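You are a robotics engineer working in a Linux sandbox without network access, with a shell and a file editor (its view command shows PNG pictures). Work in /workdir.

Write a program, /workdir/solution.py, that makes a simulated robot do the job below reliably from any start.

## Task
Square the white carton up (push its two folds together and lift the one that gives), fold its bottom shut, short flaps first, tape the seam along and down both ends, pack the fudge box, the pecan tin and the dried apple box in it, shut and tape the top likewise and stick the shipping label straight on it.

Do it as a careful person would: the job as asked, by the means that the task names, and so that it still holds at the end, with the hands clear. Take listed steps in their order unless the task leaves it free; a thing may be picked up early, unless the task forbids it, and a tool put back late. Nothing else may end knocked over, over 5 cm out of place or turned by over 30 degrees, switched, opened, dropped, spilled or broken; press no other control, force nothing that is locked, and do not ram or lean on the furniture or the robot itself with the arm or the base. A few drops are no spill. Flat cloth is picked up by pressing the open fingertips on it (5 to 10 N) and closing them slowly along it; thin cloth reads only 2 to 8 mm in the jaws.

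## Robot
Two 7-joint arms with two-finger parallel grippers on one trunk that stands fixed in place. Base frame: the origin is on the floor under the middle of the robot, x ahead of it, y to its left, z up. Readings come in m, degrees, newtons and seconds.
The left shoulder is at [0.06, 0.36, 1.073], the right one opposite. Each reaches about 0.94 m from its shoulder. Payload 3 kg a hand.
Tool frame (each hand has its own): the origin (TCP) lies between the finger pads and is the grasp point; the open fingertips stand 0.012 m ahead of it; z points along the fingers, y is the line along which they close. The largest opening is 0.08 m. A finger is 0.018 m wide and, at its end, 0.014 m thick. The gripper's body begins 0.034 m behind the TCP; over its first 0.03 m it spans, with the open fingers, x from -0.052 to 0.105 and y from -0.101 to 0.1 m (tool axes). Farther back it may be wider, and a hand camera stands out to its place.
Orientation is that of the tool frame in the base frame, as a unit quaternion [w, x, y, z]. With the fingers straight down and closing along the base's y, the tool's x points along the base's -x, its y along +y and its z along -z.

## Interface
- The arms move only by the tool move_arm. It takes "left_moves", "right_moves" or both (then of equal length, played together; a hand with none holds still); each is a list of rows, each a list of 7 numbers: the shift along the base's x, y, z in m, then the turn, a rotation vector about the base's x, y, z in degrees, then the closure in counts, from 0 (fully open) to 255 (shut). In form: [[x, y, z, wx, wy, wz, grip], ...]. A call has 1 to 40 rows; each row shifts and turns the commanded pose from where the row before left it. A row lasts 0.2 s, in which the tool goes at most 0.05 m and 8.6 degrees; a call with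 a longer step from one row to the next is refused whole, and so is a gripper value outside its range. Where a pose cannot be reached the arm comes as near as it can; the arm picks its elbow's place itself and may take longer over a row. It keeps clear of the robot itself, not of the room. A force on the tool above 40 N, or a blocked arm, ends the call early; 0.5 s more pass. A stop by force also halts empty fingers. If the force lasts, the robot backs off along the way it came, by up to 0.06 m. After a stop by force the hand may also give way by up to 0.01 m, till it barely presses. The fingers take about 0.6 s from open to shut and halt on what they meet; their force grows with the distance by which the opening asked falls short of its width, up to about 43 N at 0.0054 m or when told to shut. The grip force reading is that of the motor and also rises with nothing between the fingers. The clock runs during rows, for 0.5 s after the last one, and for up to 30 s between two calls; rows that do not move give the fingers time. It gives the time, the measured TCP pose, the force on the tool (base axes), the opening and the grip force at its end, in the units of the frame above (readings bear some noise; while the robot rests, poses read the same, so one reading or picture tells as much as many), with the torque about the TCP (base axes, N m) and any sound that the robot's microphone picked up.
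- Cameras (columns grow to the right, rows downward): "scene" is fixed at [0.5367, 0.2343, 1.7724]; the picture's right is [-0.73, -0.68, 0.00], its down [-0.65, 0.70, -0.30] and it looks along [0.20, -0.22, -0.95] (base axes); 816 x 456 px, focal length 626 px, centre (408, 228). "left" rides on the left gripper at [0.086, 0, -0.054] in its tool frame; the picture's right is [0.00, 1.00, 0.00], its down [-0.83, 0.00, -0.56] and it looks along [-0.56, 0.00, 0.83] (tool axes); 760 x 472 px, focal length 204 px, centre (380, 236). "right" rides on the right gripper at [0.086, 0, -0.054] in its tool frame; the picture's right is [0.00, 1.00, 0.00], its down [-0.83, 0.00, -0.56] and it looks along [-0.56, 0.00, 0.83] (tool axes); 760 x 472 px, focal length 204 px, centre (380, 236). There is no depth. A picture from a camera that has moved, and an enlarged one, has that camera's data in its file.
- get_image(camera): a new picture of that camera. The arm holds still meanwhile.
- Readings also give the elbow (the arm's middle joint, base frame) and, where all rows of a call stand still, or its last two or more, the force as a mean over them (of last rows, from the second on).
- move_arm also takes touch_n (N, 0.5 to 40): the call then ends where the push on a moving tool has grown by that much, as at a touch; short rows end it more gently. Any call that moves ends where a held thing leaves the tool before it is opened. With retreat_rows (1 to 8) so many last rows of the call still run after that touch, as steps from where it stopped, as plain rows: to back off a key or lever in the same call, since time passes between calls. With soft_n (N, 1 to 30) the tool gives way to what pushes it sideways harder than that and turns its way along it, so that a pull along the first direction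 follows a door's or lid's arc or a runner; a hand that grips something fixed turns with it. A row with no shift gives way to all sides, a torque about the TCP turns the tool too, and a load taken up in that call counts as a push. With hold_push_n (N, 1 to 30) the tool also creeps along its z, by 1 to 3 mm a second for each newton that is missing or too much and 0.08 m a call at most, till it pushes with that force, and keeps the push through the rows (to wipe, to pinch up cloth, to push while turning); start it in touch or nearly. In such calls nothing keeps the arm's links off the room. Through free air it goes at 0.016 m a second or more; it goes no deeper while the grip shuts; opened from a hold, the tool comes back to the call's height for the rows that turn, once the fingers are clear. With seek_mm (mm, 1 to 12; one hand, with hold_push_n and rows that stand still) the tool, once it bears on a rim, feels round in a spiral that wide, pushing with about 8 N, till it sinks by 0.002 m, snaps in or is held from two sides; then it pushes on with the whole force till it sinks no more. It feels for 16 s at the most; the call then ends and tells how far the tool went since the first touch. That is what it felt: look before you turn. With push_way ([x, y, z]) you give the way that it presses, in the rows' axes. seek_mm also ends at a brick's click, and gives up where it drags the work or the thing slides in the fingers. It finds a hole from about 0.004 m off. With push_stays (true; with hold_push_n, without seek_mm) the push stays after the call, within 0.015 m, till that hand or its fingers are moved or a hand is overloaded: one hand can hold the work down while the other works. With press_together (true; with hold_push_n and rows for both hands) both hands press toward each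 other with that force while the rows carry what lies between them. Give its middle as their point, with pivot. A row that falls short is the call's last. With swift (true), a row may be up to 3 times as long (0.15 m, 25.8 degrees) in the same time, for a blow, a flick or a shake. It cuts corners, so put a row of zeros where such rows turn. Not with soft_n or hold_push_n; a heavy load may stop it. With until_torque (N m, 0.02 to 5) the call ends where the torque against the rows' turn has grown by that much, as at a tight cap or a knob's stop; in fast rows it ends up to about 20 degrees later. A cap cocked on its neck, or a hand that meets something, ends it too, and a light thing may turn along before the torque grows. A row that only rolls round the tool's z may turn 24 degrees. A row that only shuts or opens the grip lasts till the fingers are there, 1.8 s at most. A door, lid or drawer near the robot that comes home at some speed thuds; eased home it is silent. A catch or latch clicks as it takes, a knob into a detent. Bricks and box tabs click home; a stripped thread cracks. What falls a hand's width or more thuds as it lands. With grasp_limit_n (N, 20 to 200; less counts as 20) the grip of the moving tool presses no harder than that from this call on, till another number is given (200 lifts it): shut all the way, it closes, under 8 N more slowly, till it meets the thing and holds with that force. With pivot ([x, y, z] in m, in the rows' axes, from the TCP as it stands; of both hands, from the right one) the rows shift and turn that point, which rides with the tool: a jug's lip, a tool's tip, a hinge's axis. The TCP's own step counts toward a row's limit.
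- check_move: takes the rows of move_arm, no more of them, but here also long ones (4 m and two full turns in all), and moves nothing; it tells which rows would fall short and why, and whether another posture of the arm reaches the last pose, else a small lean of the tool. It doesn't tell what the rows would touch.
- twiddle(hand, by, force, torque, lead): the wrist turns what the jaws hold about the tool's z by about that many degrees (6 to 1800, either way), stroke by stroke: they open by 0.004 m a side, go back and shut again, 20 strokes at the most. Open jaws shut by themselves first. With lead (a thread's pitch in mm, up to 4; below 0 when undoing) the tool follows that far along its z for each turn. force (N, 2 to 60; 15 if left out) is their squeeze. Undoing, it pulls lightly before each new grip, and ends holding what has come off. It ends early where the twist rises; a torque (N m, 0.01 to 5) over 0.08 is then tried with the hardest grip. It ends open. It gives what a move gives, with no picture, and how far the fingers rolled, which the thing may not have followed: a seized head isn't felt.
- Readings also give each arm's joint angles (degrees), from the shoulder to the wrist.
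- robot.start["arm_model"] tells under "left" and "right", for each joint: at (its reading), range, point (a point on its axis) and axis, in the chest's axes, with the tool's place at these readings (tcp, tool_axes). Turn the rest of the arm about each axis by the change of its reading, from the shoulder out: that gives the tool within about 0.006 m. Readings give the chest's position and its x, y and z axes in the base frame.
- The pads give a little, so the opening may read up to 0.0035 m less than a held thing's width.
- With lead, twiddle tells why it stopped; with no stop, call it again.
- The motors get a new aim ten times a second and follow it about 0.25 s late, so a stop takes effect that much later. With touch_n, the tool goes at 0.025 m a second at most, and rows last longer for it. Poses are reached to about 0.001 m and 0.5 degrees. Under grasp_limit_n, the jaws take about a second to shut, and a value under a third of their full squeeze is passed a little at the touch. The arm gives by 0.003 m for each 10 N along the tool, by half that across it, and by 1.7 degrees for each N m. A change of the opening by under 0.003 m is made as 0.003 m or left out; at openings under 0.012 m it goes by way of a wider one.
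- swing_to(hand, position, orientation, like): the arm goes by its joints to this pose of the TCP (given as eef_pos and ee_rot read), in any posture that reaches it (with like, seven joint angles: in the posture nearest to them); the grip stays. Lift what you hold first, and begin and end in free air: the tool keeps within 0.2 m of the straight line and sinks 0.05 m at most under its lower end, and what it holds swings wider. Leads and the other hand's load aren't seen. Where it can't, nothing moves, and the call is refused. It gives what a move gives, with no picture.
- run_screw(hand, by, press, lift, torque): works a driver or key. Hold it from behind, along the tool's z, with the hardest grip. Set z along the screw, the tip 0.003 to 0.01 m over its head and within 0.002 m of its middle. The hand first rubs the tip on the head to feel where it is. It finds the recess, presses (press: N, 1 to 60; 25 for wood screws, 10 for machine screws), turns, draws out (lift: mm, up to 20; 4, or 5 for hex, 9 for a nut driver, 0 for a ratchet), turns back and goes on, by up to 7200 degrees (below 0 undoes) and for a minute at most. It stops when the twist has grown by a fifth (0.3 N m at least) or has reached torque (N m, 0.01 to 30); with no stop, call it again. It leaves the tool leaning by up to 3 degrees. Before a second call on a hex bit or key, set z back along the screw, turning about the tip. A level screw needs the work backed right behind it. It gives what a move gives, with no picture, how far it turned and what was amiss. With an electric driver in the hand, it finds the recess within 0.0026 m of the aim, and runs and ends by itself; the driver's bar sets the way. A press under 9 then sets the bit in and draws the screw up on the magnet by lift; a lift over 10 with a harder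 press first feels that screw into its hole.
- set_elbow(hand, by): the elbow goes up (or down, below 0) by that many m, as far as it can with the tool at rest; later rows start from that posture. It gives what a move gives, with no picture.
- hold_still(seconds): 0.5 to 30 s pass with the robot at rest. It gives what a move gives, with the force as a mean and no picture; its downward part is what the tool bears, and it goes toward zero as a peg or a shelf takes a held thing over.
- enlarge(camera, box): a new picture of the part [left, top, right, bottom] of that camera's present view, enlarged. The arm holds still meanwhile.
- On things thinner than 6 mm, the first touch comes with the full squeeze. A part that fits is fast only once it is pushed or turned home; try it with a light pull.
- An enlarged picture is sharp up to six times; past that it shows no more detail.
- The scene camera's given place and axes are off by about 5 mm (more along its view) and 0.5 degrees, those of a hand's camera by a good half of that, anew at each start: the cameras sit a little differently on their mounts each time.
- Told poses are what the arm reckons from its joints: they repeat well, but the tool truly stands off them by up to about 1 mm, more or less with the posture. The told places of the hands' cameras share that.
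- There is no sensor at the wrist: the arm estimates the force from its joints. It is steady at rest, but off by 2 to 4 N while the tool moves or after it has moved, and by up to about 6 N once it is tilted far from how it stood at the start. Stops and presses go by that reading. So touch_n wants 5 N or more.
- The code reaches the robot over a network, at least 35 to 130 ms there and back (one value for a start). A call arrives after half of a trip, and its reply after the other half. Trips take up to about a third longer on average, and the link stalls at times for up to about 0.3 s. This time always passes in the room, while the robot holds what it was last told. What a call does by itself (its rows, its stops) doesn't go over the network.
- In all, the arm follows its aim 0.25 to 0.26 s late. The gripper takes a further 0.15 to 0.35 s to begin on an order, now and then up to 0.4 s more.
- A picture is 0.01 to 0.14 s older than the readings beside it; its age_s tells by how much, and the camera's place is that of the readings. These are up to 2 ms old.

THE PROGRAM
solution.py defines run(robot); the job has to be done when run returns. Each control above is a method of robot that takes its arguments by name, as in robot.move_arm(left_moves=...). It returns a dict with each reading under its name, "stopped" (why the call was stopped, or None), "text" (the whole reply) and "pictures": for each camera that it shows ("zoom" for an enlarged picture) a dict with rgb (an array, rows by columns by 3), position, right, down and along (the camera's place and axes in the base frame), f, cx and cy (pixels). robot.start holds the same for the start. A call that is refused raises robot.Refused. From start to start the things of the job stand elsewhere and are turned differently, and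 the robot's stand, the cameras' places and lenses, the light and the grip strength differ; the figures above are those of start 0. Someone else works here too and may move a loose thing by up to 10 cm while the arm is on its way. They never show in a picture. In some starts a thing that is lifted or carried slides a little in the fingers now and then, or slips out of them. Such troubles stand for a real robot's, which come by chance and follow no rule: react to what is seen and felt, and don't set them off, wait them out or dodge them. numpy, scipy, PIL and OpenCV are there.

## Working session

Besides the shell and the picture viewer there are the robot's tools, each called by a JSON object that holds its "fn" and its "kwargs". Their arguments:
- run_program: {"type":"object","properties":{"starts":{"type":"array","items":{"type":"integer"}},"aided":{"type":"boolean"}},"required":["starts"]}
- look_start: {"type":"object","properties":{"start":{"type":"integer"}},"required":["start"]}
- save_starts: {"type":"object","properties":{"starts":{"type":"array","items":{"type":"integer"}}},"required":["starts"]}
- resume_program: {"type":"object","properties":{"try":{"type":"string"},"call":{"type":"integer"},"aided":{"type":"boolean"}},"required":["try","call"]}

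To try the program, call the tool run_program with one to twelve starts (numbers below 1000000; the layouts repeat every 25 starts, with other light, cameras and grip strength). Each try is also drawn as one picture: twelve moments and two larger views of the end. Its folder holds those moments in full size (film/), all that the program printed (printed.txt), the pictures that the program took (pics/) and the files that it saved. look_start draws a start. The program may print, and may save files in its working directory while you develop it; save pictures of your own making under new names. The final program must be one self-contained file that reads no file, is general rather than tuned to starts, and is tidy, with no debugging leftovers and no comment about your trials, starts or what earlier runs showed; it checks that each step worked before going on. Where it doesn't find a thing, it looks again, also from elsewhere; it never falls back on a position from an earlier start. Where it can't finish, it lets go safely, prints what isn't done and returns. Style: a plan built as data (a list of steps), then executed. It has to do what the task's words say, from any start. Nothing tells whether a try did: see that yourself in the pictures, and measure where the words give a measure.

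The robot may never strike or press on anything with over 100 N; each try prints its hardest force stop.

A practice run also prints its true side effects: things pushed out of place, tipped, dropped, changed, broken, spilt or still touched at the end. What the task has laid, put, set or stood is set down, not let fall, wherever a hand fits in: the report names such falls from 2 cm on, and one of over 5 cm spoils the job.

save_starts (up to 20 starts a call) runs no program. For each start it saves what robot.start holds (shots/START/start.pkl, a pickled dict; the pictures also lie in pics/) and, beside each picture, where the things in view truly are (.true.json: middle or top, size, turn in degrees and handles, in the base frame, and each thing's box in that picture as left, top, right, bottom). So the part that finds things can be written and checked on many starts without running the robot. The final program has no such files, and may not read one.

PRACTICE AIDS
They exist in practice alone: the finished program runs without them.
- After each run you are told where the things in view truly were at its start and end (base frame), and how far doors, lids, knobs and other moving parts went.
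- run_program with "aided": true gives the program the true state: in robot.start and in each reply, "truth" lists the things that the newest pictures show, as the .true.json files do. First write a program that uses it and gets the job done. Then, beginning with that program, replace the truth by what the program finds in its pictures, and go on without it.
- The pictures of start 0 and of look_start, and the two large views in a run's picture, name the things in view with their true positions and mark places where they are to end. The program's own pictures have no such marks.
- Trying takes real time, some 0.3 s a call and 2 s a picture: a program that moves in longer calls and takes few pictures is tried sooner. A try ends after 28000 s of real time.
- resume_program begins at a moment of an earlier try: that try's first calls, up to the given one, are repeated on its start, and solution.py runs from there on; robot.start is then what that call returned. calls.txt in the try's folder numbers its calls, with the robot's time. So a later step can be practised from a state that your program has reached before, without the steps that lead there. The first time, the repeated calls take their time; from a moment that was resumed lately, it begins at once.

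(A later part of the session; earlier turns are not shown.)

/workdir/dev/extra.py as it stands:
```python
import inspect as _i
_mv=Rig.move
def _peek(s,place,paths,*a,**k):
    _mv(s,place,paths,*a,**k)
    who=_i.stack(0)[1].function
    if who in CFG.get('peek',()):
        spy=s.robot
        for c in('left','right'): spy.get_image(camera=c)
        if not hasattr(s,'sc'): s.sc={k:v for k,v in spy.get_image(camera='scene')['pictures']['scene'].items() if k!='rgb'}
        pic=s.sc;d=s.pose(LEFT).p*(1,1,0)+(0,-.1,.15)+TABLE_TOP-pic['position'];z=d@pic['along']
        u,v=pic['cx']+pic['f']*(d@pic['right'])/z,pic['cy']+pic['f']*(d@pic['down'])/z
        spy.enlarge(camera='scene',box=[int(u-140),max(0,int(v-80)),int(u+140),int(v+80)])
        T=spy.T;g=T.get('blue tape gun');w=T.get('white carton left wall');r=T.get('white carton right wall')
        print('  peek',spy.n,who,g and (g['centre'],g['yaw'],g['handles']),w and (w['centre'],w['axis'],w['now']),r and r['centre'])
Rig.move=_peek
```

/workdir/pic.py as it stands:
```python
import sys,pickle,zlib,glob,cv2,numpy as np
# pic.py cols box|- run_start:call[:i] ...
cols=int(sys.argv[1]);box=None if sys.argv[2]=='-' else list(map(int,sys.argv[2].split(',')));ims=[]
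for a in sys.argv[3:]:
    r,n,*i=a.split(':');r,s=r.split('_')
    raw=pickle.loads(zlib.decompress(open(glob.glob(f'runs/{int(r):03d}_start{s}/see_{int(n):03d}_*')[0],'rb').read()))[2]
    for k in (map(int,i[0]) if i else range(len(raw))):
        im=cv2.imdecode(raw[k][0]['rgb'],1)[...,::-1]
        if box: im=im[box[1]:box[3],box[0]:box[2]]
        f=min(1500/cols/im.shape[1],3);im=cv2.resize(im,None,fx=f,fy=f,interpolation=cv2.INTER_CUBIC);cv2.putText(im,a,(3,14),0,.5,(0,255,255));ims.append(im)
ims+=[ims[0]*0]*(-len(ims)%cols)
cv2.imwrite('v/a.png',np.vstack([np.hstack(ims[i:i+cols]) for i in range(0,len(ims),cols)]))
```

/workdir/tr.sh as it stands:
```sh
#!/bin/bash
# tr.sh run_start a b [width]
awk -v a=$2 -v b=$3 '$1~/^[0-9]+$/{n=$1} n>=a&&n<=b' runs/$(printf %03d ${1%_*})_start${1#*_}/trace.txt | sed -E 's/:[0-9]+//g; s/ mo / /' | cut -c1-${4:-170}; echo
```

```bash
cd /workdir && cat src/c_poses.py; cat mk.py
```

```text
# ---------------------------------------------------------------- hand poses, in the frames of the things

SURVEY = {LEFT: Pose(vec(0.66, 0.52, 0.42), lean(LEFT, 34), OPEN), RIGHT: Pose(vec(0.66, -0.2, 0.42), lean(RIGHT, 34), OPEN)}
HOME = {LEFT: Pose(vec(0.05, 0.25, 0.3), lean(LEFT, 65), OPEN), RIGHT: Pose(vec(-0.07, -0.25, 0.3), lean(RIGHT, 65), OPEN)}
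PEERING = {side: Pose(vec(0, side * 0.18, 0.3), lean(side, 40), OPEN) for side in HANDS}
SQUARE = 72
FOLD = (LENGTH + WIDTH) / 2
# While the carton rises: its shear, the squeeze, and the lean and height of the left hand.
RISE = np.array([(2, 0.009, 15, 0.003), (7, 0.009, 15, 0.003), (10, 0.008, 15, 0.003), (16, 0.005, 19, 0.005),
                 (25, 0.004, 25, 0.007), (40, 0.003, 35, 0.0125), (55, 0.002, 45, 0.022), (70, 0.002, 55, 0.03),
                 (80, 0.001, 62, 0.035), (90, 0.0005, 62, 0.035)])
DRAGGING = tip_at(vec(0, -0.025, 0.005), lean(LEFT, 0), 0, 0.07)
GUN_GRASP = Pose(vec(-0.084, -0.0256, 0.035), reaching(30), 0.06)
LABEL_LINE = -0.028
PACKING_TILT = 12
# Where along the carton each of the goods had best lie, and where the hand fits in, upright or dipped sideways.
PACKING_ORDER = {FUDGE: -0.05, TIN: 0.04, APPLE: -0.05}
SLOTS = [(y, 0) for y in sweep(-0.05, 0.05, 0.01)] + [(side * y, side * 20) for side in HANDS for y in (0.037, 0.046, 0.055)]


def both(path):
    return {side: path(side) for side in HANDS}


def gun_grasps(gun, neat):
    """Poses for taking the gun as it lies on either side at the origin, best first: by the handle, then by the roller."""
    mirror = vec(1, cos(GUN_RESTS[gun.stance][0]), 1)
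    if neat:
        return [GUN_GRASP._replace(p=GUN_GRASP.p * mirror)]
    return [Pose(GUN_GRASP.p * mirror + offset * X, rot(X, roll) @ rot(Z, turn) @ reaching(tilt), 0.06) for roll in (0, 12, -12)
            for offset in (0.004, -0.03, -0.07) for turn, tilt in ((180, -8), (180, 20), (0, 30), (0, 5))] + [
        Pose(ROLLER * mirror + 0.016 * Z, rot(Z, turn) @ reaching(tilt), 0.06) for tilt in (15, 35, 50) for turn in range(-90, 271, 20)]


def grasps(thing, neat):
    """Poses for taking a thing that rests at the origin, best first. Jaws that close askew turn it to their line."""
    if thing.name == GUN:
        return gun_grasps(thing, neat)
    length, width, height = thing.size
    spare = max(0, length - width) / 2
    slants = [(0, 0, PACKING_TILT, 0)] if neat else [
        *product((0, 28, -28), (0, 12, -12, 22, -22, 30, -30), (PACKING_TILT, 0, 25, 38, -12, 50), sorted({0, -spare, spare}, key=abs)),
        *product((40, -40, 47, -47), (0, 12, -12), (50, 60), [-spare])]
    turns = sorted(range(0, 360, max(15, thing.period)), key=lambda turn: abs(wrap(thing.yaw + turn + 20)))
    return [Pose(vec(offset, 0, height - (0 if neat else 0.005)), rot(Z, skew) @ rot(X, roll) @ reaching(tilt),
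                 OPEN if skew else min(width + 0.022, OPEN)).turned(rot(Z, turn)) for skew, roll, tilt, offset in slants for turn in turns]


def hovering(pose):
    return pose.moved(0.11 * Z).jaws(OPEN)


def packing(y, z, dip):
    return Pose(vec(-0.012, y, z), rot(X, dip) @ reaching(PACKING_TILT), 0)


def squaring(shear, slide, gap=0):
    """Both hands at the folds of a rising carton, in the frame it had when flat."""
    squeeze, tilt, height = (np.interp(shear, RISE[:, 0], column) for column in RISE.T[1:])
    slid = slide * max(0, 1 - cos(shear) / cos(40))
    inset = (height * cos(shear) / sin(shear) if shear > 30 else 0) - BOARD * sin(shear)
    foot = FOLD - slid - inset - squeeze + gap
    head = FOLD - LENGTH - slid - WIDTH * cos(shear) - BOARD * sin(shear) + squeeze - gap
    return {LEFT: tip_at(vec(0, foot, height), lean(LEFT, tilt), PAD, 0.03),
            RIGHT: tip_at(vec(0, head, 0.0035 + 0.146 * sin(shear)), lean(RIGHT, 20), PAD, 0.03)}


def locking(angle, gap=0):
    """The shut left fingers as they fold in the near short flap of the squared, lying carton."""
    along, normal = vec(-cos(angle), -sin(angle), 0), vec(-sin(angle), cos(angle), 0)
    R = rot(Z, max(15, (angle - 30) * 0.62)) @ lean(LEFT, 72)
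    corners = block((-PAD, PAD), (-FINGER, FINGER), [0]) @ R.T
    point = vec(-0.0455, LENGTH / 2, 0.095) + 0.06 * along + normal * (BOARD + gap - (corners @ normal).min())
    return tip_at(point, R, 0, 0)


def lifting(rim, angle, opening, lift=0):
    """The left hand on the upper flap of a lying carton that is turned up by the angle."""
    half = (rim + FLAP) / 2
    pinch = Pose(vec(SIDE - BOARD / 2, 0.06, half - 0.011), lean(LEFT, 40), opening).turned(rot(Y, angle - 90))
    return pinch.moved(Z * (SIDE * cos(angle) + half * sin(angle) + lift))


def clasping(side, angle, squeeze, lift=0):
    """A hand on an end wall of the carton that is turned from its flaps onto its side by the angle."""
    point = rot(Y, angle) @ vec(-0.05, side * (END - squeeze), 0.06) + Z * (SIDE * sin(angle) + 0.09 * cos(angle) + lift)
    roll = rot(Y, angle - 75)
    return tip_at(point + PAD * roll @ Z, roll @ lean(side, 81), PAD, 0.02)


def pushing_in(side, rim, angle, gap=0):
    """Fingertips on the outside of a short flap."""
    along, normal = vec(0, -side * sin(angle), cos(angle)), vec(0, side * cos(angle), sin(angle))
    R = lean(side, 70)
    gap += BOARD + max(0, -2 * PAD * R[:, 0] @ normal)
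    point = vec(0, side * LENGTH / 2, rim - 0.003) + along * np.interp(angle, (-65, 0), (0.056, 0.036)) + gap * normal
    return tip_at(point, R, -PAD, 0.05)


def pushing_out(side, rim, angle, gap=0):
    """Fingertips on the inside of a short flap that is folded out by the angle."""
    along, normal = vec(0, side * sin(angle), cos(angle)), vec(0, -side * cos(angle), sin(angle))
    point = vec(0, side * LENGTH / 2, rim - 0.005) + 0.058 * along + normal * (gap + 0.006 * cos(min(90, 3 * angle)))
    return tip_at(point, lean(side, 20), -PAD, 0.04)


def bridging(rim, y, z):
    """The open left hand, with a finger over each short flap."""
    return tip_at(vec(0.005, y, rim + z), rot(Z, 180) @ reaching(18), -PAD, OPEN)


def pinching(side, carton, angle, opening, tilt, out=0):
    """The left hand on the end of the far long flap, or the right one on that of the near one."""
    hinge = vec(side * WIDTH / 2, side * (0.096 + out - WIDTH / 2 * cos(carton.shear)), carton.rim + 0.0005)
    return Pose(vec(side * BOARD / 2, 0, 0.058), lean(side, tilt), opening).turned(rot(Y, -side * angle)).moved(hinge)


def holding(rim, z, opening, out=0):
    """The right hand over the end of the seam, with a finger on each long flap."""
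    return tip_at(vec(0, -0.085 - out, rim + z), lean(RIGHT, 55), -PAD, opening)


def backing(carton, z, gap=0.003):
    """The right fingertips behind the end wall."""
    return Place(0, -END - gap, carton.shear - 90).pose(tip_at((carton.rim + z) * Z, lean(RIGHT, 55), PAD, 0.07))


def sliding(side, carton, gap, tilt=79):
    """A hand on a long flap of the spread carton, or on an end wall of another; it has hold where the gap is below zero."""
    if carton.spread:
        return pinching(side, carton, carton.far if side == LEFT else carton.near, 0.04 * (gap >= 0), 72, max(0, gap))
    return tip_at(vec(0, side * (END + gap), carton.rim - 0.014), lean(side, tilt), PAD, 0.06)


def nudging(rim, half, offset, side, angle, gap=0, lift=0):
    """Shut fingers against a wall near its corner, for turning the carton on the spot."""
    R = lean(LEFT, 25) if side == LEFT else rot(Z, -30) @ lean(RIGHT, 35)
    normal = side * rot(Z, angle) @ X
    along = np.cross(Z, normal)
    tips = block((-PAD, PAD), (-FINGER, FINGER), (-0.008, TIP)) @ R.T
    point = normal * (half + gap - (tips @ normal).min()) + along * (offset - tips.mean(0) @ along)
    return Pose(point + Z * (rim + lift - 0.022 - tips[:, 2].min()), R, 0)


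def rolling(y, z, slant):
    """The hand that has the gun's roller at (0, y, z) and its handle slanted to the left from upright."""
    axes = np.column_stack([vec(0, -sin(slant), -cos(slant)), vec(0, -cos(slant), sin(slant)), -X])
    return GUN_GRASP.jaws(0).moved(-ROLLER).turned(axes).moved(vec(0, y, z))


def poising(rim):
    """The hand with the gun beside the carton, turned to where the elbow can swing freely."""
    return Place(0.02, 0.19, -25).pose(rolling(0, rim + 0.06, 44))


def passing(roll=0):
    """The left hand as it holds the gun up, and the right one at the handle's end, rolled round it."""
    left = Place(0.67, -0.18, -30).pose(rolling(0, 0.11, 10))
    axes = left.R @ GUN_GRASP.R.T
    end = vec(HANDLE[0, 0] + 0.008, *HANDLE.mean(axis=0)[1:])
    return left, Pose(left.p + axes @ (end - GUN_GRASP.p), axes @ rot(X, roll) @ reaching(90), 0)


def nipping(x, z, opening=0, pitch=42):
    """Jaws above one another that point along x and down by the pitch."""
    return Pose(vec(x, 0, z), reaching(90 - pitch) @ rot(Z, 90), opening)


def peeling(x, z, opening=0):
    """The jaws at the free edge of the label on its feeder, shifted by x and z."""
    return nipping(LABEL[0, 0] + x, LABEL[0, 2] + z, opening)


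def sticking(y, z, opening=0, pitch=35):
    """The right hand with the label, over the near half of the lid."""
    return nipping(y, ON_BOTTOM + z, opening, pitch).turned(rot(Z, 90)).moved(LABEL_LINE * X)


def dabbing(y, z, opening=0.04):
    """The left fingertips over the label on the lid."""
    return tip_at(vec(LABEL_LINE, y, ON_BOTTOM + z), lean(LEFT, 40), -PAD, opening)


HAND_POINTS = np.vstack([lattice(sides, 0.02) for sides in HAND_BODY])


def hand_points(pose):
    return np.vstack([HAND_POINTS] + [block(*sides) for sides in finger_blocks(pose.w)]) @ pose.R.T + pose.p


def clears(pose, chart, margin=0.003):
    """Whether the hand stays above the heights of the chart."""
    points = hand_points(pose)
    return (points[:, 2] > cells(chart, points) + margin).all()


def ceiling(points):
    """A chart of how high a thing may stand without meeting the points."""
    chart = np.ones(GRID.shape[:2], np.float32)
    np.minimum.at(chart.reshape(-1), cells(np.arange(chart.size).reshape(chart.shape), points), points[:, 2])
    return cv2.erode(chart, np.ones((5, 5)))


def pokes(points, limit):
    """Whether any of the points stands higher than the chart allows."""
    return (cells(limit, points) < points[..., 2] + 0.003).any(axis=-1)


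LID = lattice(((-SIDE, SIDE), (-END, END), (ON_BOTTOM, ON_BOTTOM)), 0.015)
# How low the carton and the hands come around the place where it is worked on.
WORK_ROOM = np.vstack([[rot(Z, turn) @ (0.133, 0, 0) for turn in range(0, 360, 6)]] + [lattice((xs, ys, (z, z)), 0.015) for xs, ys, z in [
    ((-0.1, 0.1), (-0.12, 0.12), 0.0),
    ((-0.12, 0.12), (-0.12, 0.12), 0.06),
    ((-0.1, 0.1), (-0.19, 0.19), 0.05),
    ((-0.08, 0.08), (-0.21, 0.21), 0.015),
    ((-0.06, 0.08), (-0.26, 0.26), 0.067),
    ((-0.12, -0.06), (-0.26, 0.26), 0.045),
    ((-0.24, -0.14), (-0.22, -0.12), 0.03),
    ((0.14, 0.22), (0.12, 0.22), 0.05),
]])
import sys,glob,pickle,base64,py_compile,os
cfg={k:eval(v) for k,v in(a.split('=') for a in sys.argv[1:] if '=' in a)}
s=''.join(open(f).read() for f in sorted(glob.glob('src/*.py')))
if 'final' not in sys.argv:
    if 'run' in cfg:
        d=glob.glob(f"runs/{cfg['run']:03d}_start{cfg.get('s','*')}")[0];n,start,state=pickle.load(open(f"{d}/ck_{cfg.get('ck',cfg['first'])}.pkl",'rb'))
        cfg.update(call=n,start=base64.b64encode(pickle.dumps(start)),state=state);print('resume',os.path.basename(d),'call',n)
    s+='\nCFG='+repr(cfg)+'\n'+open('dev/truth.py').read()+(open('dev/extra.py').read() if 'extra' in sys.argv else '')+open('dev/hook.py').read()
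open('solution.py','w').write(s);py_compile.compile('solution.py',doraise=True)
```

```bash
cd /workdir && python3 mk.py final && wc -l solution.py && tail -5 solution.py
```

```text
2056 solution.py
            if failures[index] == ATTEMPTS:
                print("Not done: " + "; ".join(later.what for later in PLAN[index:]) + ".")
                return
            index, upset = index - step.back, True
    print("The carton is packed, taped and labelled.")
```

{"fn": "run_program", "kwargs": {"starts": [149,150]}}

```text
start 149: the program ran to its end; ended at 929 s after 476 calls; force stops 0; side effects: none; picture: runs/070_start149/film.png
truly, at the start (base frame, m): fudge box middle [0.66, -0.112, 0.758], turned -179.0 degrees; white carton inside top [0.668, 0.237, 0.818], turned -105.0 degrees; pecan tin middle [0.642, -0.259, 0.771], turned -105.0 degrees; dried apple box middle [0.762, -0.257, 0.76], turned -178.0 degrees; shipping label middle [0.868, -0.127, 0.815], turned -83.0 degrees; white carton left bottom flap middle [0.638, 0.282, 0.748], turned to 0.0 degrees (shut 90.0, open 0.0); white carton front bottom flap middle [0.625, 0.249, 0.742], turned to 0.0 degrees (shut 90.0, open 0.0); white carton left wall middle [0.72, 0.26, 0.748], turned to 2.0 degrees (shut 90.0, open 0.0); white carton right bottom flap middle [0.583, 0.069, 0.744], turned to -0.0 degrees (shut 90.0, open 0.0); white carton right wall middle [0.665, 0.047, 0.744], turned to 2.0 degrees (shut 90.0, open 0.0); white carton back bottom flap middle [0.588, 0.104, 0.751], turned to 0.0 degrees (shut 90.0, open 0.0); white carton left top flap middle [0.802, 0.239, 0.748], turned to 0.0 degrees (shut 90.0, open 0.0); white carton back wall middle [0.674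, 0.081, 0.751], turned to 178.0 degrees (shut 90.0, open 0.0); white carton front top flap middle [0.797, 0.204, 0.742], turned to 0.0 degrees (shut 90.0, open 0.0); blue tape gun middle [0.787, 0.571, 0.769], turned 6.0 degrees; white carton back top flap middle [0.76, 0.059, 0.751], turned to 0.0 degrees (shut 90.0, open 0.0)
truly, at the end (base frame, m): white carton middle [0.736, 0.136, 0.792], turned -91.0 degrees; shipping label middle [0.631, 0.12, 0.845], turned -1.0 degrees; white carton right top flap middle [0.656, 0.061, 0.839], turned to 89.9 degrees (shut 90.0, open 0.0); white carton left top flap middle [0.663, 0.208, 0.839], turned to 89.9 degrees (shut 90.0, open 0.0); white carton right wall middle [0.657, 0.023, 0.792], turned to 87.4 degrees (shut 90.0, open 0.0); white carton left wall middle [0.662, 0.246, 0.792], turned to 87.4 degrees (shut 90.0, open 0.0); white carton back top flap middle [0.621, 0.132, 0.843], turned to 90.2 degrees (shut 90.0, open 0.0); white carton front top flap middle [0.698, 0.137, 0.843], turned to 90.2 degrees (shut 90.0, open 0.0); blue tape gun middle [0.789, 0.57, 0.769], turned 6.0 degrees; white carton back wall middle [0.583, 0.133, 0.792], turned to 92.6 degrees (shut 90.0, open 0.0); white carton back bottom flap middle [0.621, 0.132, 0.742], turned to 90.0 degrees (shut 90.0, open 0.0); white carton front bottom flap middle [0.698, 0.137, 0.742], turned to 90.0 degrees (shut 90.0, open 0.0); label feeder middle [0.894, -0.123, 0.777], turned -83.0 degrees; leaflet middle [1.026, 0.226, 0.873], turned -74.0 degrees
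truly, parts that move: white carton left bottom flap turns from 90 (shut) to 0 (open) degrees: 0 at the start, 0 to 108 on the way, 89.7 at the end; white carton front bottom flap turns from 90 (shut) to 0 (open) degrees: 0 at the start, -3.6 to 90.3 on the way, 90 at the end; white carton left wall turns from 90 (shut) to 0 (open) degrees: 2 at the start, 2 to 94.1 on the way, 87.4 at the end; white carton right bottom flap turns from 90 (shut) to 0 (open) degrees: -0 at the start, -0 to 107 on the way, 89.7 at the end; white carton right wall turns from 90 (shut) to 0 (open) degrees: 2 at the start, 2 to 94.1 on the way, 87.4 at the end; white carton back bottom flap turns from 90 (shut) to 0 (open) degrees: 0 at the start, -1.2 to 90.3 on the way, 90 at the end; white carton left top flap turns from 90 (shut) to 0 (open) degrees: 0 at the start, -126.8 to 101.1 on the way, 89.9 at the end; white carton back wall turns from 90 (shut) to 0 (open) degrees: 178 at the start, 85.9 to 178 on the way, 92.6 at the end
The carton is packed, taped and labelled.

start 150: the program ran to its end; ended at 960 s after 469 calls; force stops 0; side effects: none; picture: runs/070_start150/film.png
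truly, at the start (base frame, m): white carton middle [0.728, 0.218, 0.742], turned -93.0 degrees; fudge box middle [0.613, -0.236, 0.758], turned -86.0 degrees; white carton inside top [0.684, 0.22, 0.818], turned -93.0 degrees; pecan tin middle [0.697, -0.245, 0.771], turned 3.0 degrees; dried apple box middle [0.693, -0.442, 0.76], turned -48.0 degrees; shipping label middle [0.823, -0.25, 0.815], turned -90.0 degrees; white carton left bottom flap middle [0.645, 0.257, 0.748], turned to 0.0 degrees (shut 90.0, open 0.0); white carton front bottom flap middle [0.64, 0.222, 0.742], turned to 0.0 degrees (shut 90.0, open 0.0); white carton left wall middle [0.73, 0.253, 0.748], turned to 2.0 degrees (shut 90.0, open 0.0); white carton back bottom flap middle [0.633, 0.072, 0.751], turned to 0.0 degrees (shut 90.0, open 0.0); label feeder middle [0.849, -0.25, 0.777], turned -90.0 degrees; white carton right bottom flap middle [0.635, 0.037, 0.744], turned to -0.0 degrees (shut 90.0, open 0.0); white carton back wall middle [0.722, 0.068, 0.751], turned to 178.0 degrees (shut 90.0, open 0.0); white carton left top flap middle [0.815, 0.25, 0.748], turned to 0.0 degrees (shut 90.0, open 0.0); white carton front top flap middle [0.817, 0.214, 0.742], turned to 0.0 degrees (shut 90.0, open 0.0); blue tape gun middle [0.742, 0.438, 0.769], turned -5.0 degrees
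truly, at the end (base frame, m): white carton middle [0.755, 0.12, 0.792], turned -95.0 degrees; shipping label middle [0.651, 0.11, 0.845], turned -5.0 degrees; white carton right top flap middle [0.669, 0.051, 0.839], turned to 89.9 degrees (shut 90.0, open 0.0); blue tape gun middle [0.741, 0.445, 0.769], turned -4.0 degrees; white carton right wall middle [0.667, 0.013, 0.792], turned to 87.4 degrees (shut 90.0, open 0.0); white carton left wall middle [0.688, 0.235, 0.792], turned to 87.4 degrees (shut 90.0, open 0.0); white carton back top flap middle [0.639, 0.124, 0.843], turned to 90.2 degrees (shut 90.0, open 0.0); white carton front top flap middle [0.717, 0.124, 0.843], turned to 90.2 degrees (shut 90.0, open 0.0); white carton left bottom flap middle [0.686, 0.197, 0.745], turned to 89.7 degrees (shut 90.0, open 0.0); white carton back wall middle [0.601, 0.128, 0.792], turned to 92.6 degrees (shut 90.0, open 0.0); label feeder middle [0.849, -0.25, 0.777], turned -90.0 degrees; white carton back bottom flap middle [0.639, 0.124, 0.742], turned to 90.0 degrees (shut 90.0, open 0.0); white carton front bottom flap middle [0.717, 0.124, 0.742], turned to 90.0 degrees (shut 90.0, open 0.0)
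truly, parts that move: white carton left bottom flap turns from 90 (shut) to 0 (open) degrees: 0 at the start, 0 to 107.7 on the way, 89.7 at the end; white carton front bottom flap turns from 90 (shut) to 0 (open) degrees: 0 at the start, -3.7 to 90.3 on the way, 90 at the end; white carton left wall turns from 90 (shut) to 0 (open) degrees: 2 at the start, 2 to 93.2 on the way, 87.4 at the end; white carton back bottom flap turns from 90 (shut) to 0 (open) degrees: 0 at the start, -1.2 to 90.3 on the way, 90 at the end; white carton right bottom flap turns from 90 (shut) to 0 (open) degrees: -0 at the start, -0 to 107.4 on the way, 89.7 at the end; white carton back wall turns from 90 (shut) to 0 (open) degrees: 178 at the start, 86.8 to 178 on the way, 92.6 at the end; white carton left top flap turns from 90 (shut) to 0 (open) degrees: 0 at the start, -124.5 to 101.2 on the way, 89.9 at the end; white carton front top flap turns from 90 (shut) to 0 (open) degrees: 0 at the start, -35.9 to 90.3 on the way, 90.2 at the end
The carton is packed, taped and labelled.
```

```bash
cd /workdir && cp solution.py dev/final_070.py && ls runs/070_start149 runs/070_start149/film && cat runs/070_start149/printed.txt
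```

```text
runs/070_start149:
calls.txt
film
film.png
pics
printed.txt
solution.py

runs/070_start149/film:
00_0s.png
01_53s.png
02_83s.png
03_121s.png
04_175s.png
05_220s.png
06_310s.png
07_391s.png
08_537s.png
09_743s.png
10_824s.png
11_929s.png
The carton is packed, taped and labelled.
```

View /workdir/runs/070_start149/film.png

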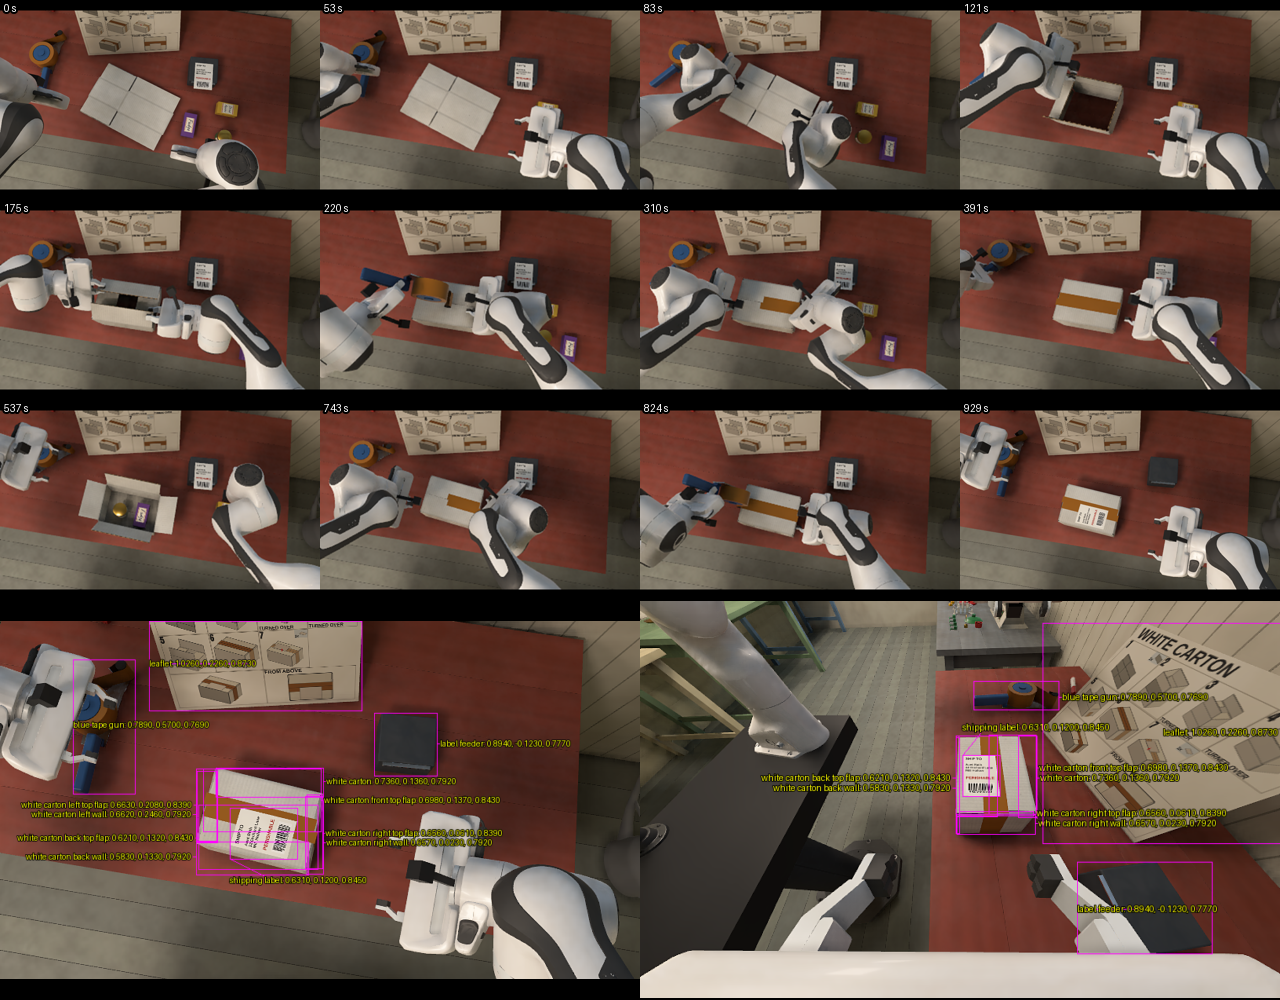

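```bash
cd /workdir && ls -la --time-style=full-iso runs/070_start149 runs/070_start150 | head -20
```

```text
runs/070_start149:
total 1600
drwxr-xr-x   4 agent agent    4096 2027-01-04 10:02:38.134847897 +0000 .
drwxr-xr-x 140 agent agent    4096 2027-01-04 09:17:17.690748467 +0000 ..
-rw-r--r--   1 agent agent    9925 1970-01-01 00:00:00.000000000 +0000 calls.txt
drwxr-xr-x   2 agent agent    4096 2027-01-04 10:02:38.090847895 +0000 film
-rw-r--r--   1 agent agent 1494980 1970-01-01 00:00:00.000000000 +0000 film.png
drwxr-xr-x   2 agent agent    4096 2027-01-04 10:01:16.088626598 +0000 pics
-rw-r--r--   1 agent agent      42 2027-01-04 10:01:47.054846030 +0000 printed.txt
-rw-r--r--   1 agent agent  107054 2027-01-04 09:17:17.585316535 +0000 solution.py

runs/070_start150:
total 1680
drwxr-xr-x   4 agent agent    4096 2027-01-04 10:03:51.986850596 +0000 .
drwxr-xr-x 140 agent agent    4096 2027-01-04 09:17:17.690748467 +0000 ..
-rw-r--r--   1 agent agent    9778 1970-01-01 00:00:00.000000000 +0000 calls.txt
drwxr-xr-x   2 agent agent    4096 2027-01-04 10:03:51.950850595 +0000 film
-rw-r--r--   1 agent agent 1573703 1970-01-01 00:00:00.000000000 +0000 film.png
drwxr-xr-x   2 agent agent    4096 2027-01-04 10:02:21.120632602 +0000 pics
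-rw-r--r--   1 agent agent      42 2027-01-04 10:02:54.810848506 +0000 printed.txt
```

```bash
cd /workdir && ./tr.sh 69_148 214 250 260; grep -n "carton 2[0-9][0-9]" runs/069_start148/log.txt
```

```text
214 411s roll_tape<tape_half |l p[646 369 326] w22.0 F[-1 -0 -2] q[-80 -17 78 134 135 28 -89] |r p[721 -75 235] w69.6 F[-0 -2 -1] q[-10 39 29 91 46 56 69] 
215 417s travel<carry |l p[858 438 55] w22.0 F[-0 -0 -3] q[-158 -74 128 68 92 58 92] 
216 418s set_down<tape_half |l p[858 439 36] w22.0 F[-0 -1 -3] q[-159 -76 129 67 93 57 90] 
217 419s set_down<tape_half |l p[858 439 37] w59.8 F[-2 -2 1] q[-159 -76 129 67 93 57 90] 
218 421s set_down<tape_half |l p[857 439 145] w59.8 F[-0 -0 0] q[-154 -67 123 73 88 63 94] 
219 424s travel<go_home |l p[722 343 300] w80.1 F[-1 -0 -1] q[-152 -43 123 93 90 106 52] |r p[649 -165 300] w79.4 F[-1 -1 -0] q[-27 22 33 110 60 69 57] 
220 428s sw go_home<observe |l p[724 344 300] w80.1 F[-1 -0 -0] q[-49 37 44 95 43 70 65] 
##     carton 222 [0.698 0.076 8.999] [87 90 90 90 90]  err [0 -2 0 -0 1 -2 1 1] [0.86 0.01 0.01] 
## 9 lay the carton on its side @223 428s
224 433s lay_down |l p[624 207 161] w19.6 F[0 1 1] q[-59 54 60 125 75 45 -51] |r p[672 -74 161] w19.9 F[-3 -1 -0] q[-25 53 41 102 71 61 -37] 
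##    ! 224 433s lay_down |l p[624 207 161] w19.6 F[0 1 1] q[-59 54 60 125 75 45 -51] |r p[672 -74 161] w19.9 F[-3 -1 -0] q[-25 53 41 102 71 61 -37] stopped in row 12 (right hand): the force on the tool passed its limit at 77 N (the readings are from after the
##    TROUBLE 224 Trouble('a move was stopped (stopped in row 12 (right hand): the force on the tool passed its limit at 77 N (the readings are from after the stop); the commanded pose is now the measured one)')
## Could not lay the carton on its side: a move was stopped (stopped in row 12 (right hand): the force on the tool passed its limit at 77 N (the readings are from after the stop); the commanded pose is now the measured one).
226 434s let_go |l p[624 207 161] w39.5 F[-1 -0 1] q[-59 54 60 125 75 45 -50] 
227 435s let_go |l p[610 250 164] w39.5 F[0 -1 1] q[-64 51 59 127 71 50 -49] 
228 436s let_go |l p[610 250 300] w39.5 F[-2 -0 0] q[-79 34 76 132 77 54 -36] 
229 438s let_go |r p[672 -74 162] w40.3 F[-3 -1 -1] q[-26 53 42 101 71 61 -37] 
230 439s let_go |r p[671 -112 168] w40.3 F[-2 8 10] q[-29 51 40 103 69 64 -37] 
231 440s let_go |r p[672 -119 300] w40.3 F[-1 -1 -1] q[-34 36 46 107 73 68 -27] 
232 443s travel<go_home |l p[723 344 300] w79.4 F[-1 -0 -0] q[-50 37 45 96 42 70 66] |r p[647 -165 300] w80.1 F[-1 -2 -1] q[-28 22 35 111 60 68 57] 
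##     carton 234 [0.698 0.076 8.999] [87 90 90 90 90]  err [0 -2 1 -0 1 -2 1 1] [0.85 0.01 0.01] 
## 9 lay the carton on its side @234 443s
235 447s lay_down |l p[624 203 150] w20.3 F[-0 0 1] q[-62 61 63 125 70 39 -50] |r p[671 -69 156] w19.6 F[-1 -1 14] q[-26 54 43 101 68 59 -37] 
236 449s lay_down |l p[627 191 150] w19.9 F[-4 15 4] q[-60 62 64 124 71 38 -50] |r p[671 -59 153] w19.6 F[-1 -16 11] q[-25 55 43 101 69 57 -37] 
237 454s lay_down |l p[738 211 137] w20.6 F[-4 13 0] q[-37 59 43 94 57 57 61] |r p[780 -40 137] w19.9 F[2 -14 -0] q[-4 75 28 52 56 77 75] 
238 455s lay_down |l p[736 212 131] w20.3 F[-2 -1 -1] q[-37 60 43 94 57 57 61] |r p[779 -42 131] w19.6 F[-2 -0 -0] q[-4 76 28 50 56 78 75] 
239 457s lay_down |l p[732 240 230] w20.3 F[-2 -1 -0] q[-43 48 47 99 58 61 67] |r p[783 -69 230] w19.6 F[-1 -2 -1] q[-8 64 29 59 57 79 79] 
240 459s travel<go_home |l p[724 345 299] w79.8 F[-0 -1 -1] q[-48 36 43 96 44 70 65] |r p[647 -165 300] w79.8 F[-1 -2 -2] q[-23 20 29 111 62 70 56] 
##     carton 242 [0.698 0.073 8.999] [93 0 -0 0 -0] lying err [-1 -2 0 0 0 -3 -3 1] [0.92 0.01 0.  ] 
## 10 stand it on its bottom @243 459s
244 465s travel<stand_up |l p[567 144 155] w50.0 F[-0 1 2] q[-42 37 53 146 155 69 -112] 
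245 466s stand_up |l p[611 119 155] w50.0 F[-1 0 2] q[-37 41 52 137 157 64 -113] 
246 469s pinch<stand_up |l p[610 118 155] w3.2 F[-2 2 3] q[-36 41 52 137 158 64 -113] 
247 472s stand_up |l p[721 148 227] w3.2 F[-1 -0 -2] q[-26 57 58 74 164 -33 -82] 
##    TROUBLE 247 Trouble('the left hand fell short of its aim')
## Could not stand it on its bottom: the left hand fell short of its aim.
249 473s let_go |l p[721 148 227] w23.4 F[-1 -1 -0] q[-26 57 58 74 163 -33 -82] 
250 474s let_go |l p[703 171 254] w23.4 F[-1 -0 1] q[-32 53 62 81 164 -33 -82] 

32:    carton 222 [0.698 0.076 8.999] [87 90 90 90 90]  err [0 -2 0 -0 1 -2 1 1] [0.86 0.01 0.01] 
37:    carton 234 [0.698 0.076 8.999] [87 90 90 90 90]  err [0 -2 1 -0 1 -2 1 1] [0.85 0.01 0.01] 
39:    carton 242 [0.698 0.073 8.999] [93 0 -0 0 -0] lying err [-1 -2 0 0 0 -3 -3 1] [0.92 0.01 0.  ] 
43:    carton 258 [ 0.718  0.095 16.332] [93 1 -0 0 -0]  err [1 -1 0 -1 -1 0 1 0] [0.82 0.01 0.01] 
45:    carton 268 [0.69  0.088 2.75 ] [92 1 0 1 1] [0.81 0.01 0.  ]
47:    carton 276 [0.69  0.088 1.438] [93 1 0 -64 -65] [0.88 0.01 0.01]
49:    carton 286 [0.69  0.088 1.812] [92 -32 -12 -64 -66] [0.83 0.   0.01]
```

```bash
cd /workdir && ./tr.sh 69_146 374 462 150 | cut -c1-170; python3 pic.py 2 - 69_146:456 69_146:458 69_139:522 69_139:524; ls runs/069_start146/see_4[4-6]* runs/069_start139/see_5[0-4]*
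```

```text
374 729s take<tape_half |l p[792 660 35] w59.6 F[-0 -1 2] q[-10 64 -21 71 66 42 89] |r p[652 35 119] w29.6 F[-0 1 21] q[-3 46 37 102 65 26 56] 
375 731s take<tape_half |l p[792 660 35] w21.8 F[-1 -0 1] q[-10 64 -22 71 66 42 90] |r p[652 35 119] w29.6 F[-0 1 21] q[-3 46 37 102 65 26 56] 
376 732s take<tape_half |l p[792 660 55] w21.8 F[-2 -1 -4] q[-9 62 -22 72 65 44 91] |r p[653 35 119] w29.6 F[-0 1 22] q[-3 46 37 102 65 26 56] 
377 734s travel<carry |l p[790 645 113] w0.0 F[-0 0 0] q[-9 53 -22 78 63 46 82] |r p[652 35 122] w29.6 F[0 2 9] q[-3 46 37 102 66 26 56] 
##    ! 377 734s travel<carry |l p[790 645 113] w0.0 F[-0 0 0] q[-9 53 -22 78 63 46 82] |r p[652 35 122] w29.6 F[0 2 9] q[-3 46 37 102 66 26 56] stopp
##    TROUBLE 377 Trouble('a move was stopped (stopped in row 4 (left hand): the held thing left the tool; the commanded pose is now the measured one)
## Could not tape one half of the top: a move was stopped (stopped in row 4 (left hand): the held thing left the tool; the commanded pose is now the m
379 734s let_go |l p[790 644 113] w0.0 F[-1 1 0] q[-9 53 -22 78 63 46 82] |r p[653 35 122] w29.6 F[0 2 8] q[-3 46 37 102 66 26 56] 
380 736s let_go |l p[790 644 114] w20.0 F[-1 1 0] q[-9 53 -22 78 63 46 82] |r p[653 35 122] w29.6 F[0 2 8] q[-3 46 37 102 66 26 56] 
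381 737s let_go |l p[769 655 151] w20.0 F[-2 -1 1] q[-9 47 -23 84 62 47 81] |r p[653 35 122] w29.6 F[0 2 8] q[-3 46 37 102 66 26 56] 
382 738s let_go |l p[769 655 299] w20.0 F[0 -2 1] q[-6 36 -28 82 52 57 92] |r p[653 35 122] w29.6 F[-1 1 9] q[-3 46 37 102 66 26 56] 
383 740s let_go |r p[653 36 124] w49.6 F[-1 1 6] q[-3 46 37 102 66 26 56] 
384 741s let_go |r p[649 -3 144] w49.6 F[1 4 -1] q[-8 40 37 107 66 29 56] 
385 742s let_go |r p[649 -2 297] w49.6 F[1 1 1] q[-9 22 37 109 61 39 73] 
386 745s travel<go_home |l p[732 369 300] w79.9 F[-2 1 2] q[-13 38 -6 78 60 98 55] |r p[569 -118 298] w79.5 F[0 2 1] q[-24 4 36 131 80 59 52] 
387 747s sw go_home<observe |l p[732 370 300] w79.9 F[-1 2 3] q[-46 46 43 81 33 83 67] 
##     carton 389 [ 0.661  0.122 -5.634] [93 53 53 89 89]  err [-1 2 0 -1 0 0 1 1] [0.65 0.01 0.  ] 
390 750s travel<lookouts |l p[676 305 300] w79.9 F[-2 1 2] q[-42 23 42 104 27 67 71] |r p[645 -55 297] w79.5 F[-0 1 -0] q[-9 17 34 112 40 42 89] 
393 752s travel<lookouts |l p[661 519 421] w79.9 F[-2 1 2] q[-52 22 35 82 19 91 70] |r p[660 -201 416] w79.5 F[1 1 0] q[-19 8 26 101 32 70 86] 
##     see tape gun [  0.855   0.606 -24.75    0.005  19.25   -1.75    3.   ]
396 763s travel<go_home |l p[731 370 300] w79.9 F[-2 1 2] q[-45 45 42 81 34 84 66] |r p[569 -118 297] w79.5 F[-1 1 -0] q[-18 4 30 131 80 60 52] 
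##     carton 398 [ 0.661  0.122 -5.634] [93 53 53 89 89]  err [-1 2 0 -1 0 -0 1 1] [0.65 0.01 0.  ] 
## 18 tape one half of the top @398 763s
399 773s travel<tip_gun_over |l p[828 550 138] w0.0 F[-1 -1 -0] q[-42 54 36 85 -77 30 -142] 
400 778s tip_gun_over<ready_gun |l p[865 626 108] w0.0 F[0 -1 -1] q[-41 67 36 65 -70 31 -157] 
401 786s travel<go_home |l p[732 370 300] w79.9 F[-2 2 2] q[-46 46 44 81 33 83 67] 
##     carton 403 [ 0.661  0.122 -5.634] [93 53 53 89 89]  err [-1 2 0 -1 0 -0 1 1] [0.65 0.01 0.  ] 
404 789s travel<lookouts |l p[676 306 300] w79.9 F[-2 1 3] q[-44 24 44 104 26 66 72] |r p[645 -55 297] w79.5 F[1 1 1] q[-8 17 32 111 40 43 88] 
407 791s travel<lookouts |l p[660 521 420] w79.9 F[-2 -0 2] q[-55 23 38 82 18 90 70] |r p[661 -200 417] w79.5 F[-2 0 0] q[-17 8 24 101 32 70 86] 
##     see tape gun [  0.868   0.64  -21.5     0.016  11.375  14.875   0.   ]
410 799s travel<go_home |l p[732 370 300] w79.9 F[-2 0 1] q[-47 46 44 81 33 83 67] |r p[569 -118 297] w79.5 F[0 1 -2] q[-16 4 28 131 80 60 52] 
##     carton 412 [ 0.661  0.122 -5.634] [93 53 53 89 89]  err [-1 2 -0 -1 0 -0 1 1] [0.65 0.01 0.  ] 
413 805s travel<approach |l p[786 640 176] w79.9 F[-2 -1 -2] q[-34 55 27 62 -38 69 -24] 
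##     see 415 tape gun [2 1 -0]  
416 828s approach<transfer |l p[786 657 70] w59.9 F[-1 0 -0] q[-45 67 36 63 -32 54 -37] 
418 830s take<transfer |l p[790 655 34] w59.9 F[-1 0 0] q[-43 71 34 60 -33 52 -38] 
419 831s take<transfer |l p[790 655 35] w21.8 F[0 0 -0] q[-43 71 34 60 -32 53 -38] 
420 832s take<transfer |l p[790 655 53] w21.8 F[-1 -0 -5] q[-43 69 34 60 -32 54 -38] 
421 834s travel<carry |l p[796 662 56] w21.8 F[-1 1 0] q[-42 71 34 56 -30 56 -40] 
422 835s set_down<transfer |l p[796 662 38] w21.8 F[-2 -1 0] q[-41 73 33 55 -30 55 -40] 
423 836s set_down<transfer |l p[796 662 36] w59.9 F[-1 -1 0] q[-41 73 33 54 -30 55 -40] 
424 838s set_down<transfer |l p[796 663 145] w59.9 F[-0 -1 -0] q[-44 63 37 59 -30 62 -39] 
425 842s travel<go_home |l p[730 369 301] w79.9 F[-2 1 2] q[-49 47 48 82 30 82 68] 
426 844s hold_shut<tape_half |r p[652 34 184] w79.5 F[-0 1 1] q[3 36 29 104 69 32 62] 
427 847s hold_shut<tape_half |r p[651 35 129] w50.0 F[1 1 9] q[2 43 31 102 70 29 56] 
##     carton 428 [ 0.659  0.124 -5.938] [92 78 83 90 90] [0.62 0.01 0.  ]
429 848s hold_shut<tape_half |r p[650 36 127] w30.0 F[-1 2 8] q[2 43 31 102 70 29 56] 
430 850s hold_shut<tape_half |r p[651 36 119] w30.0 F[0 2 17] q[2 44 31 102 71 28 54] 
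431 851s hold_shut<tape_half |r p[652 36 119] w30.0 F[1 1 28] q[2 44 31 101 71 28 54] 
##     carton 432 [ 0.659  0.123 -5.75 ] [92 88 90 90 90] [0.6  0.01 0.  ]
433 855s sw travel<approach |l p[732 370 300] w79.9 F[-2 -0 3] q[-7 39 -14 78 65 100 55] |r p[652 36 119] w30.0 F[-0 2 27] q[2 44 31 101 71 28 54] 
434 858s travel<approach |l p[794 665 145] w79.9 F[-1 -1 0] q[-5 54 -30 74 64 51 93] |r p[652 36 119] w30.0 F[-2 2 26] q[2 44 31 101 71 28 54] 
##     see 435 tape gun [-1 -1 -0]  
436 861s approach<tape_half |l p[778 671 66] w59.9 F[0 0 1] q[-8 60 -26 75 68 46 87] |r p[652 36 119] w30.0 F[-2 1 26] q[2 44 31 101 71 28 54] 
438 863s take<tape_half |l p[790 665 35] w59.9 F[-1 0 1] q[-9 65 -24 70 69 45 88] |r p[652 36 119] w30.0 F[-1 1 26] q[2 44 31 101 71 28 54] 
439 865s take<tape_half |l p[790 665 35] w21.8 F[-1 -1 3] q[-9 65 -24 70 68 46 87] |r p[652 36 119] w30.0 F[-1 1 26] q[2 44 31 101 71 28 54] 
440 866s take<tape_half |l p[789 665 54] w21.8 F[-1 -0 -4] q[-9 62 -25 71 67 46 88] |r p[653 36 119] w30.0 F[-1 1 26] q[2 44 31 101 71 28 54] 
441 870s travel<carry |l p[763 489 253] w0.0 F[-1 -0 2] q[-11 28 -10 100 77 56 -24] |r p[653 37 122] w30.0 F[1 3 7] q[2 44 31 102 71 29 54] 
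##    ! 441 870s travel<carry |l p[763 489 253] w0.0 F[-1 -0 2] q[-11 28 -10 100 77 56 -24] |r p[653 37 122] w30.0 F[1 3 7] q[2 44 31 102 71 29 54] st
##    TROUBLE 441 Trouble('a move was stopped (stopped in row 15 (left hand): the held thing left the tool; the commanded pose is now the measured one
## Could not tape one half of the top: a move was stopped (stopped in row 15 (left hand): the held thing left the tool; the commanded pose is now the 
443 871s let_go |l p[763 489 253] w0.0 F[-1 -1 2] q[-11 28 -10 100 77 56 -24] |r p[653 37 122] w30.0 F[1 2 7] q[2 44 31 102 71 28 54] 
444 872s let_go |l p[762 489 253] w20.0 F[-1 -1 2] q[-11 28 -10 100 77 56 -24] |r p[653 37 122] w30.0 F[1 2 7] q[2 44 31 102 71 28 54] 
445 873s let_go |l p[737 516 277] w20.0 F[-1 -1 2] q[-13 24 -12 103 75 59 -24] 
446 874s let_go |l p[737 516 301] w20.0 F[-2 -0 2] q[-12 22 -12 103 73 60 -21] 
447 876s let_go |r p[653 37 124] w50.0 F[1 2 7] q[2 44 31 102 72 28 54] 
448 877s let_go |r p[649 -1 144] w50.0 F[-2 2 0] q[-2 38 31 107 71 32 54] 
449 878s let_go |r p[649 -1 297] w50.0 F[0 2 -1] q[-3 21 30 109 64 41 72] 
450 882s travel<go_home |l p[731 369 301] w79.9 F[-1 1 2] q[-11 38 -8 78 62 99 55] |r p[569 -118 297] w79.9 F[-1 3 0] q[-16 4 28 131 80 60 52] 
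451 884s sw go_home<observe |l p[732 370 300] w79.9 F[-4 0 4] q[-46 46 43 81 33 83 67] 
##     carton 453 [ 0.659  0.122 -5.889] [93 53 53 89 89]  err [0 2 0 -1 -0 -0 1 4] [0.65 0.01 0.  ] 
454 887s travel<lookouts |l p[676 304 300] w79.9 F[-2 -0 2] q[-42 23 42 104 27 67 71] |r p[645 -56 297] w79.9 F[1 3 1] q[-4 16 27 111 43 43 87] 
457 889s travel<lookouts |l p[660 520 420] w79.9 F[-2 -1 2] q[-53 23 36 82 19 91 70] |r p[660 -202 417] w79.9 F[-0 0 0] q[-12 8 19 101 33 70 86] 
##     see tape gun [  0.92    0.296 -98.75    0.002   0.875  -2.625   1.   ]
460 900s travel<go_home |l p[731 371 300] w79.9 F[-1 -0 3] q[-46 45 42 81 34 84 66] |r p[569 -119 297] w79.9 F[1 0 1] q[-11 4 23 131 81 60 52] 
##     carton 462 [ 0.659  0.122 -5.889] [93 53 53 89 89]  err [0 2 0 -1 -0 -0 1 4] [0.65 0.01 0.  ] 
## 18 tape one half of the top @462 900s
##    TROUBLE 462 Trouble("the tape gun can't be reached")
## Could not tape one half of the top: the tape gun can't be reached.

runs/069_start139/see_501_tape.pk
runs/069_start139/see_518_carton.pk
runs/069_start139/see_524_tape.pk
runs/069_start139/see_527_carton.pk
runs/069_start139/see_532_carton.pk
runs/069_start139/see_538_tape.pk
runs/069_start139/see_542_carton.pk
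runs/069_start139/see_549_carton.pk
runs/069_start146/see_453_carton.pk
runs/069_start146/see_459_tape.pk
runs/069_start146/see_462_carton.pk
runs/069_start146/see_469_carton.pkTraceback (most recent call last):
  File "/workdir/pic.py", line 6, in <module>
    raw=pickle.loads(zlib.decompress(open(glob.glob(f'runs/{int(r):03d}_start{s}/see_{int(n):03d}_*')[0],'rb').read()))[2]
                                          ~~~~~~~~~~~~~~~~~~~~~~~~~~~~~~~~~~~~~~~~~~~~~~~~~~~~~~~~~~~^^^
IndexError: list index out of range
```

```bash
cd /workdir && cat pic.py; python3 pic.py 2 - 69_146:459:0 69_146:459:1 69_139:524:0 69_139:524:1 && ls -la v/a.png
```

```text
import sys,pickle,zlib,glob,cv2,numpy as np
# pic.py cols box|- run_start:call[:i] ...
cols=int(sys.argv[1]);box=None if sys.argv[2]=='-' else list(map(int,sys.argv[2].split(',')));ims=[]
for a in sys.argv[3:]:
    r,n,*i=a.split(':');r,s=r.split('_')
    raw=pickle.loads(zlib.decompress(open(glob.glob(f'runs/{int(r):03d}_start{s}/see_{int(n):03d}_*')[0],'rb').read()))[2]
    for k in (map(int,i[0]) if i else range(len(raw))):
        im=cv2.imdecode(raw[k][0]['rgb'],1)[...,::-1]
        if box: im=im[box[1]:box[3],box[0]:box[2]]
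        f=min(1500/cols/im.shape[1],3);im=cv2.resize(im,None,fx=f,fy=f,interpolation=cv2.INTER_CUBIC);cv2.putText(im,a,(3,14),0,.5,(0,255,255));ims.append(im)
ims+=[ims[0]*0]*(-len(ims)%cols)
cv2.imwrite('v/a.png',np.vstack([np.hstack(ims[i:i+cols]) for i in range(0,len(ims),cols)]))
-rw-r--r-- 1 agent agent 1821263 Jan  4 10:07 v/a.png
```

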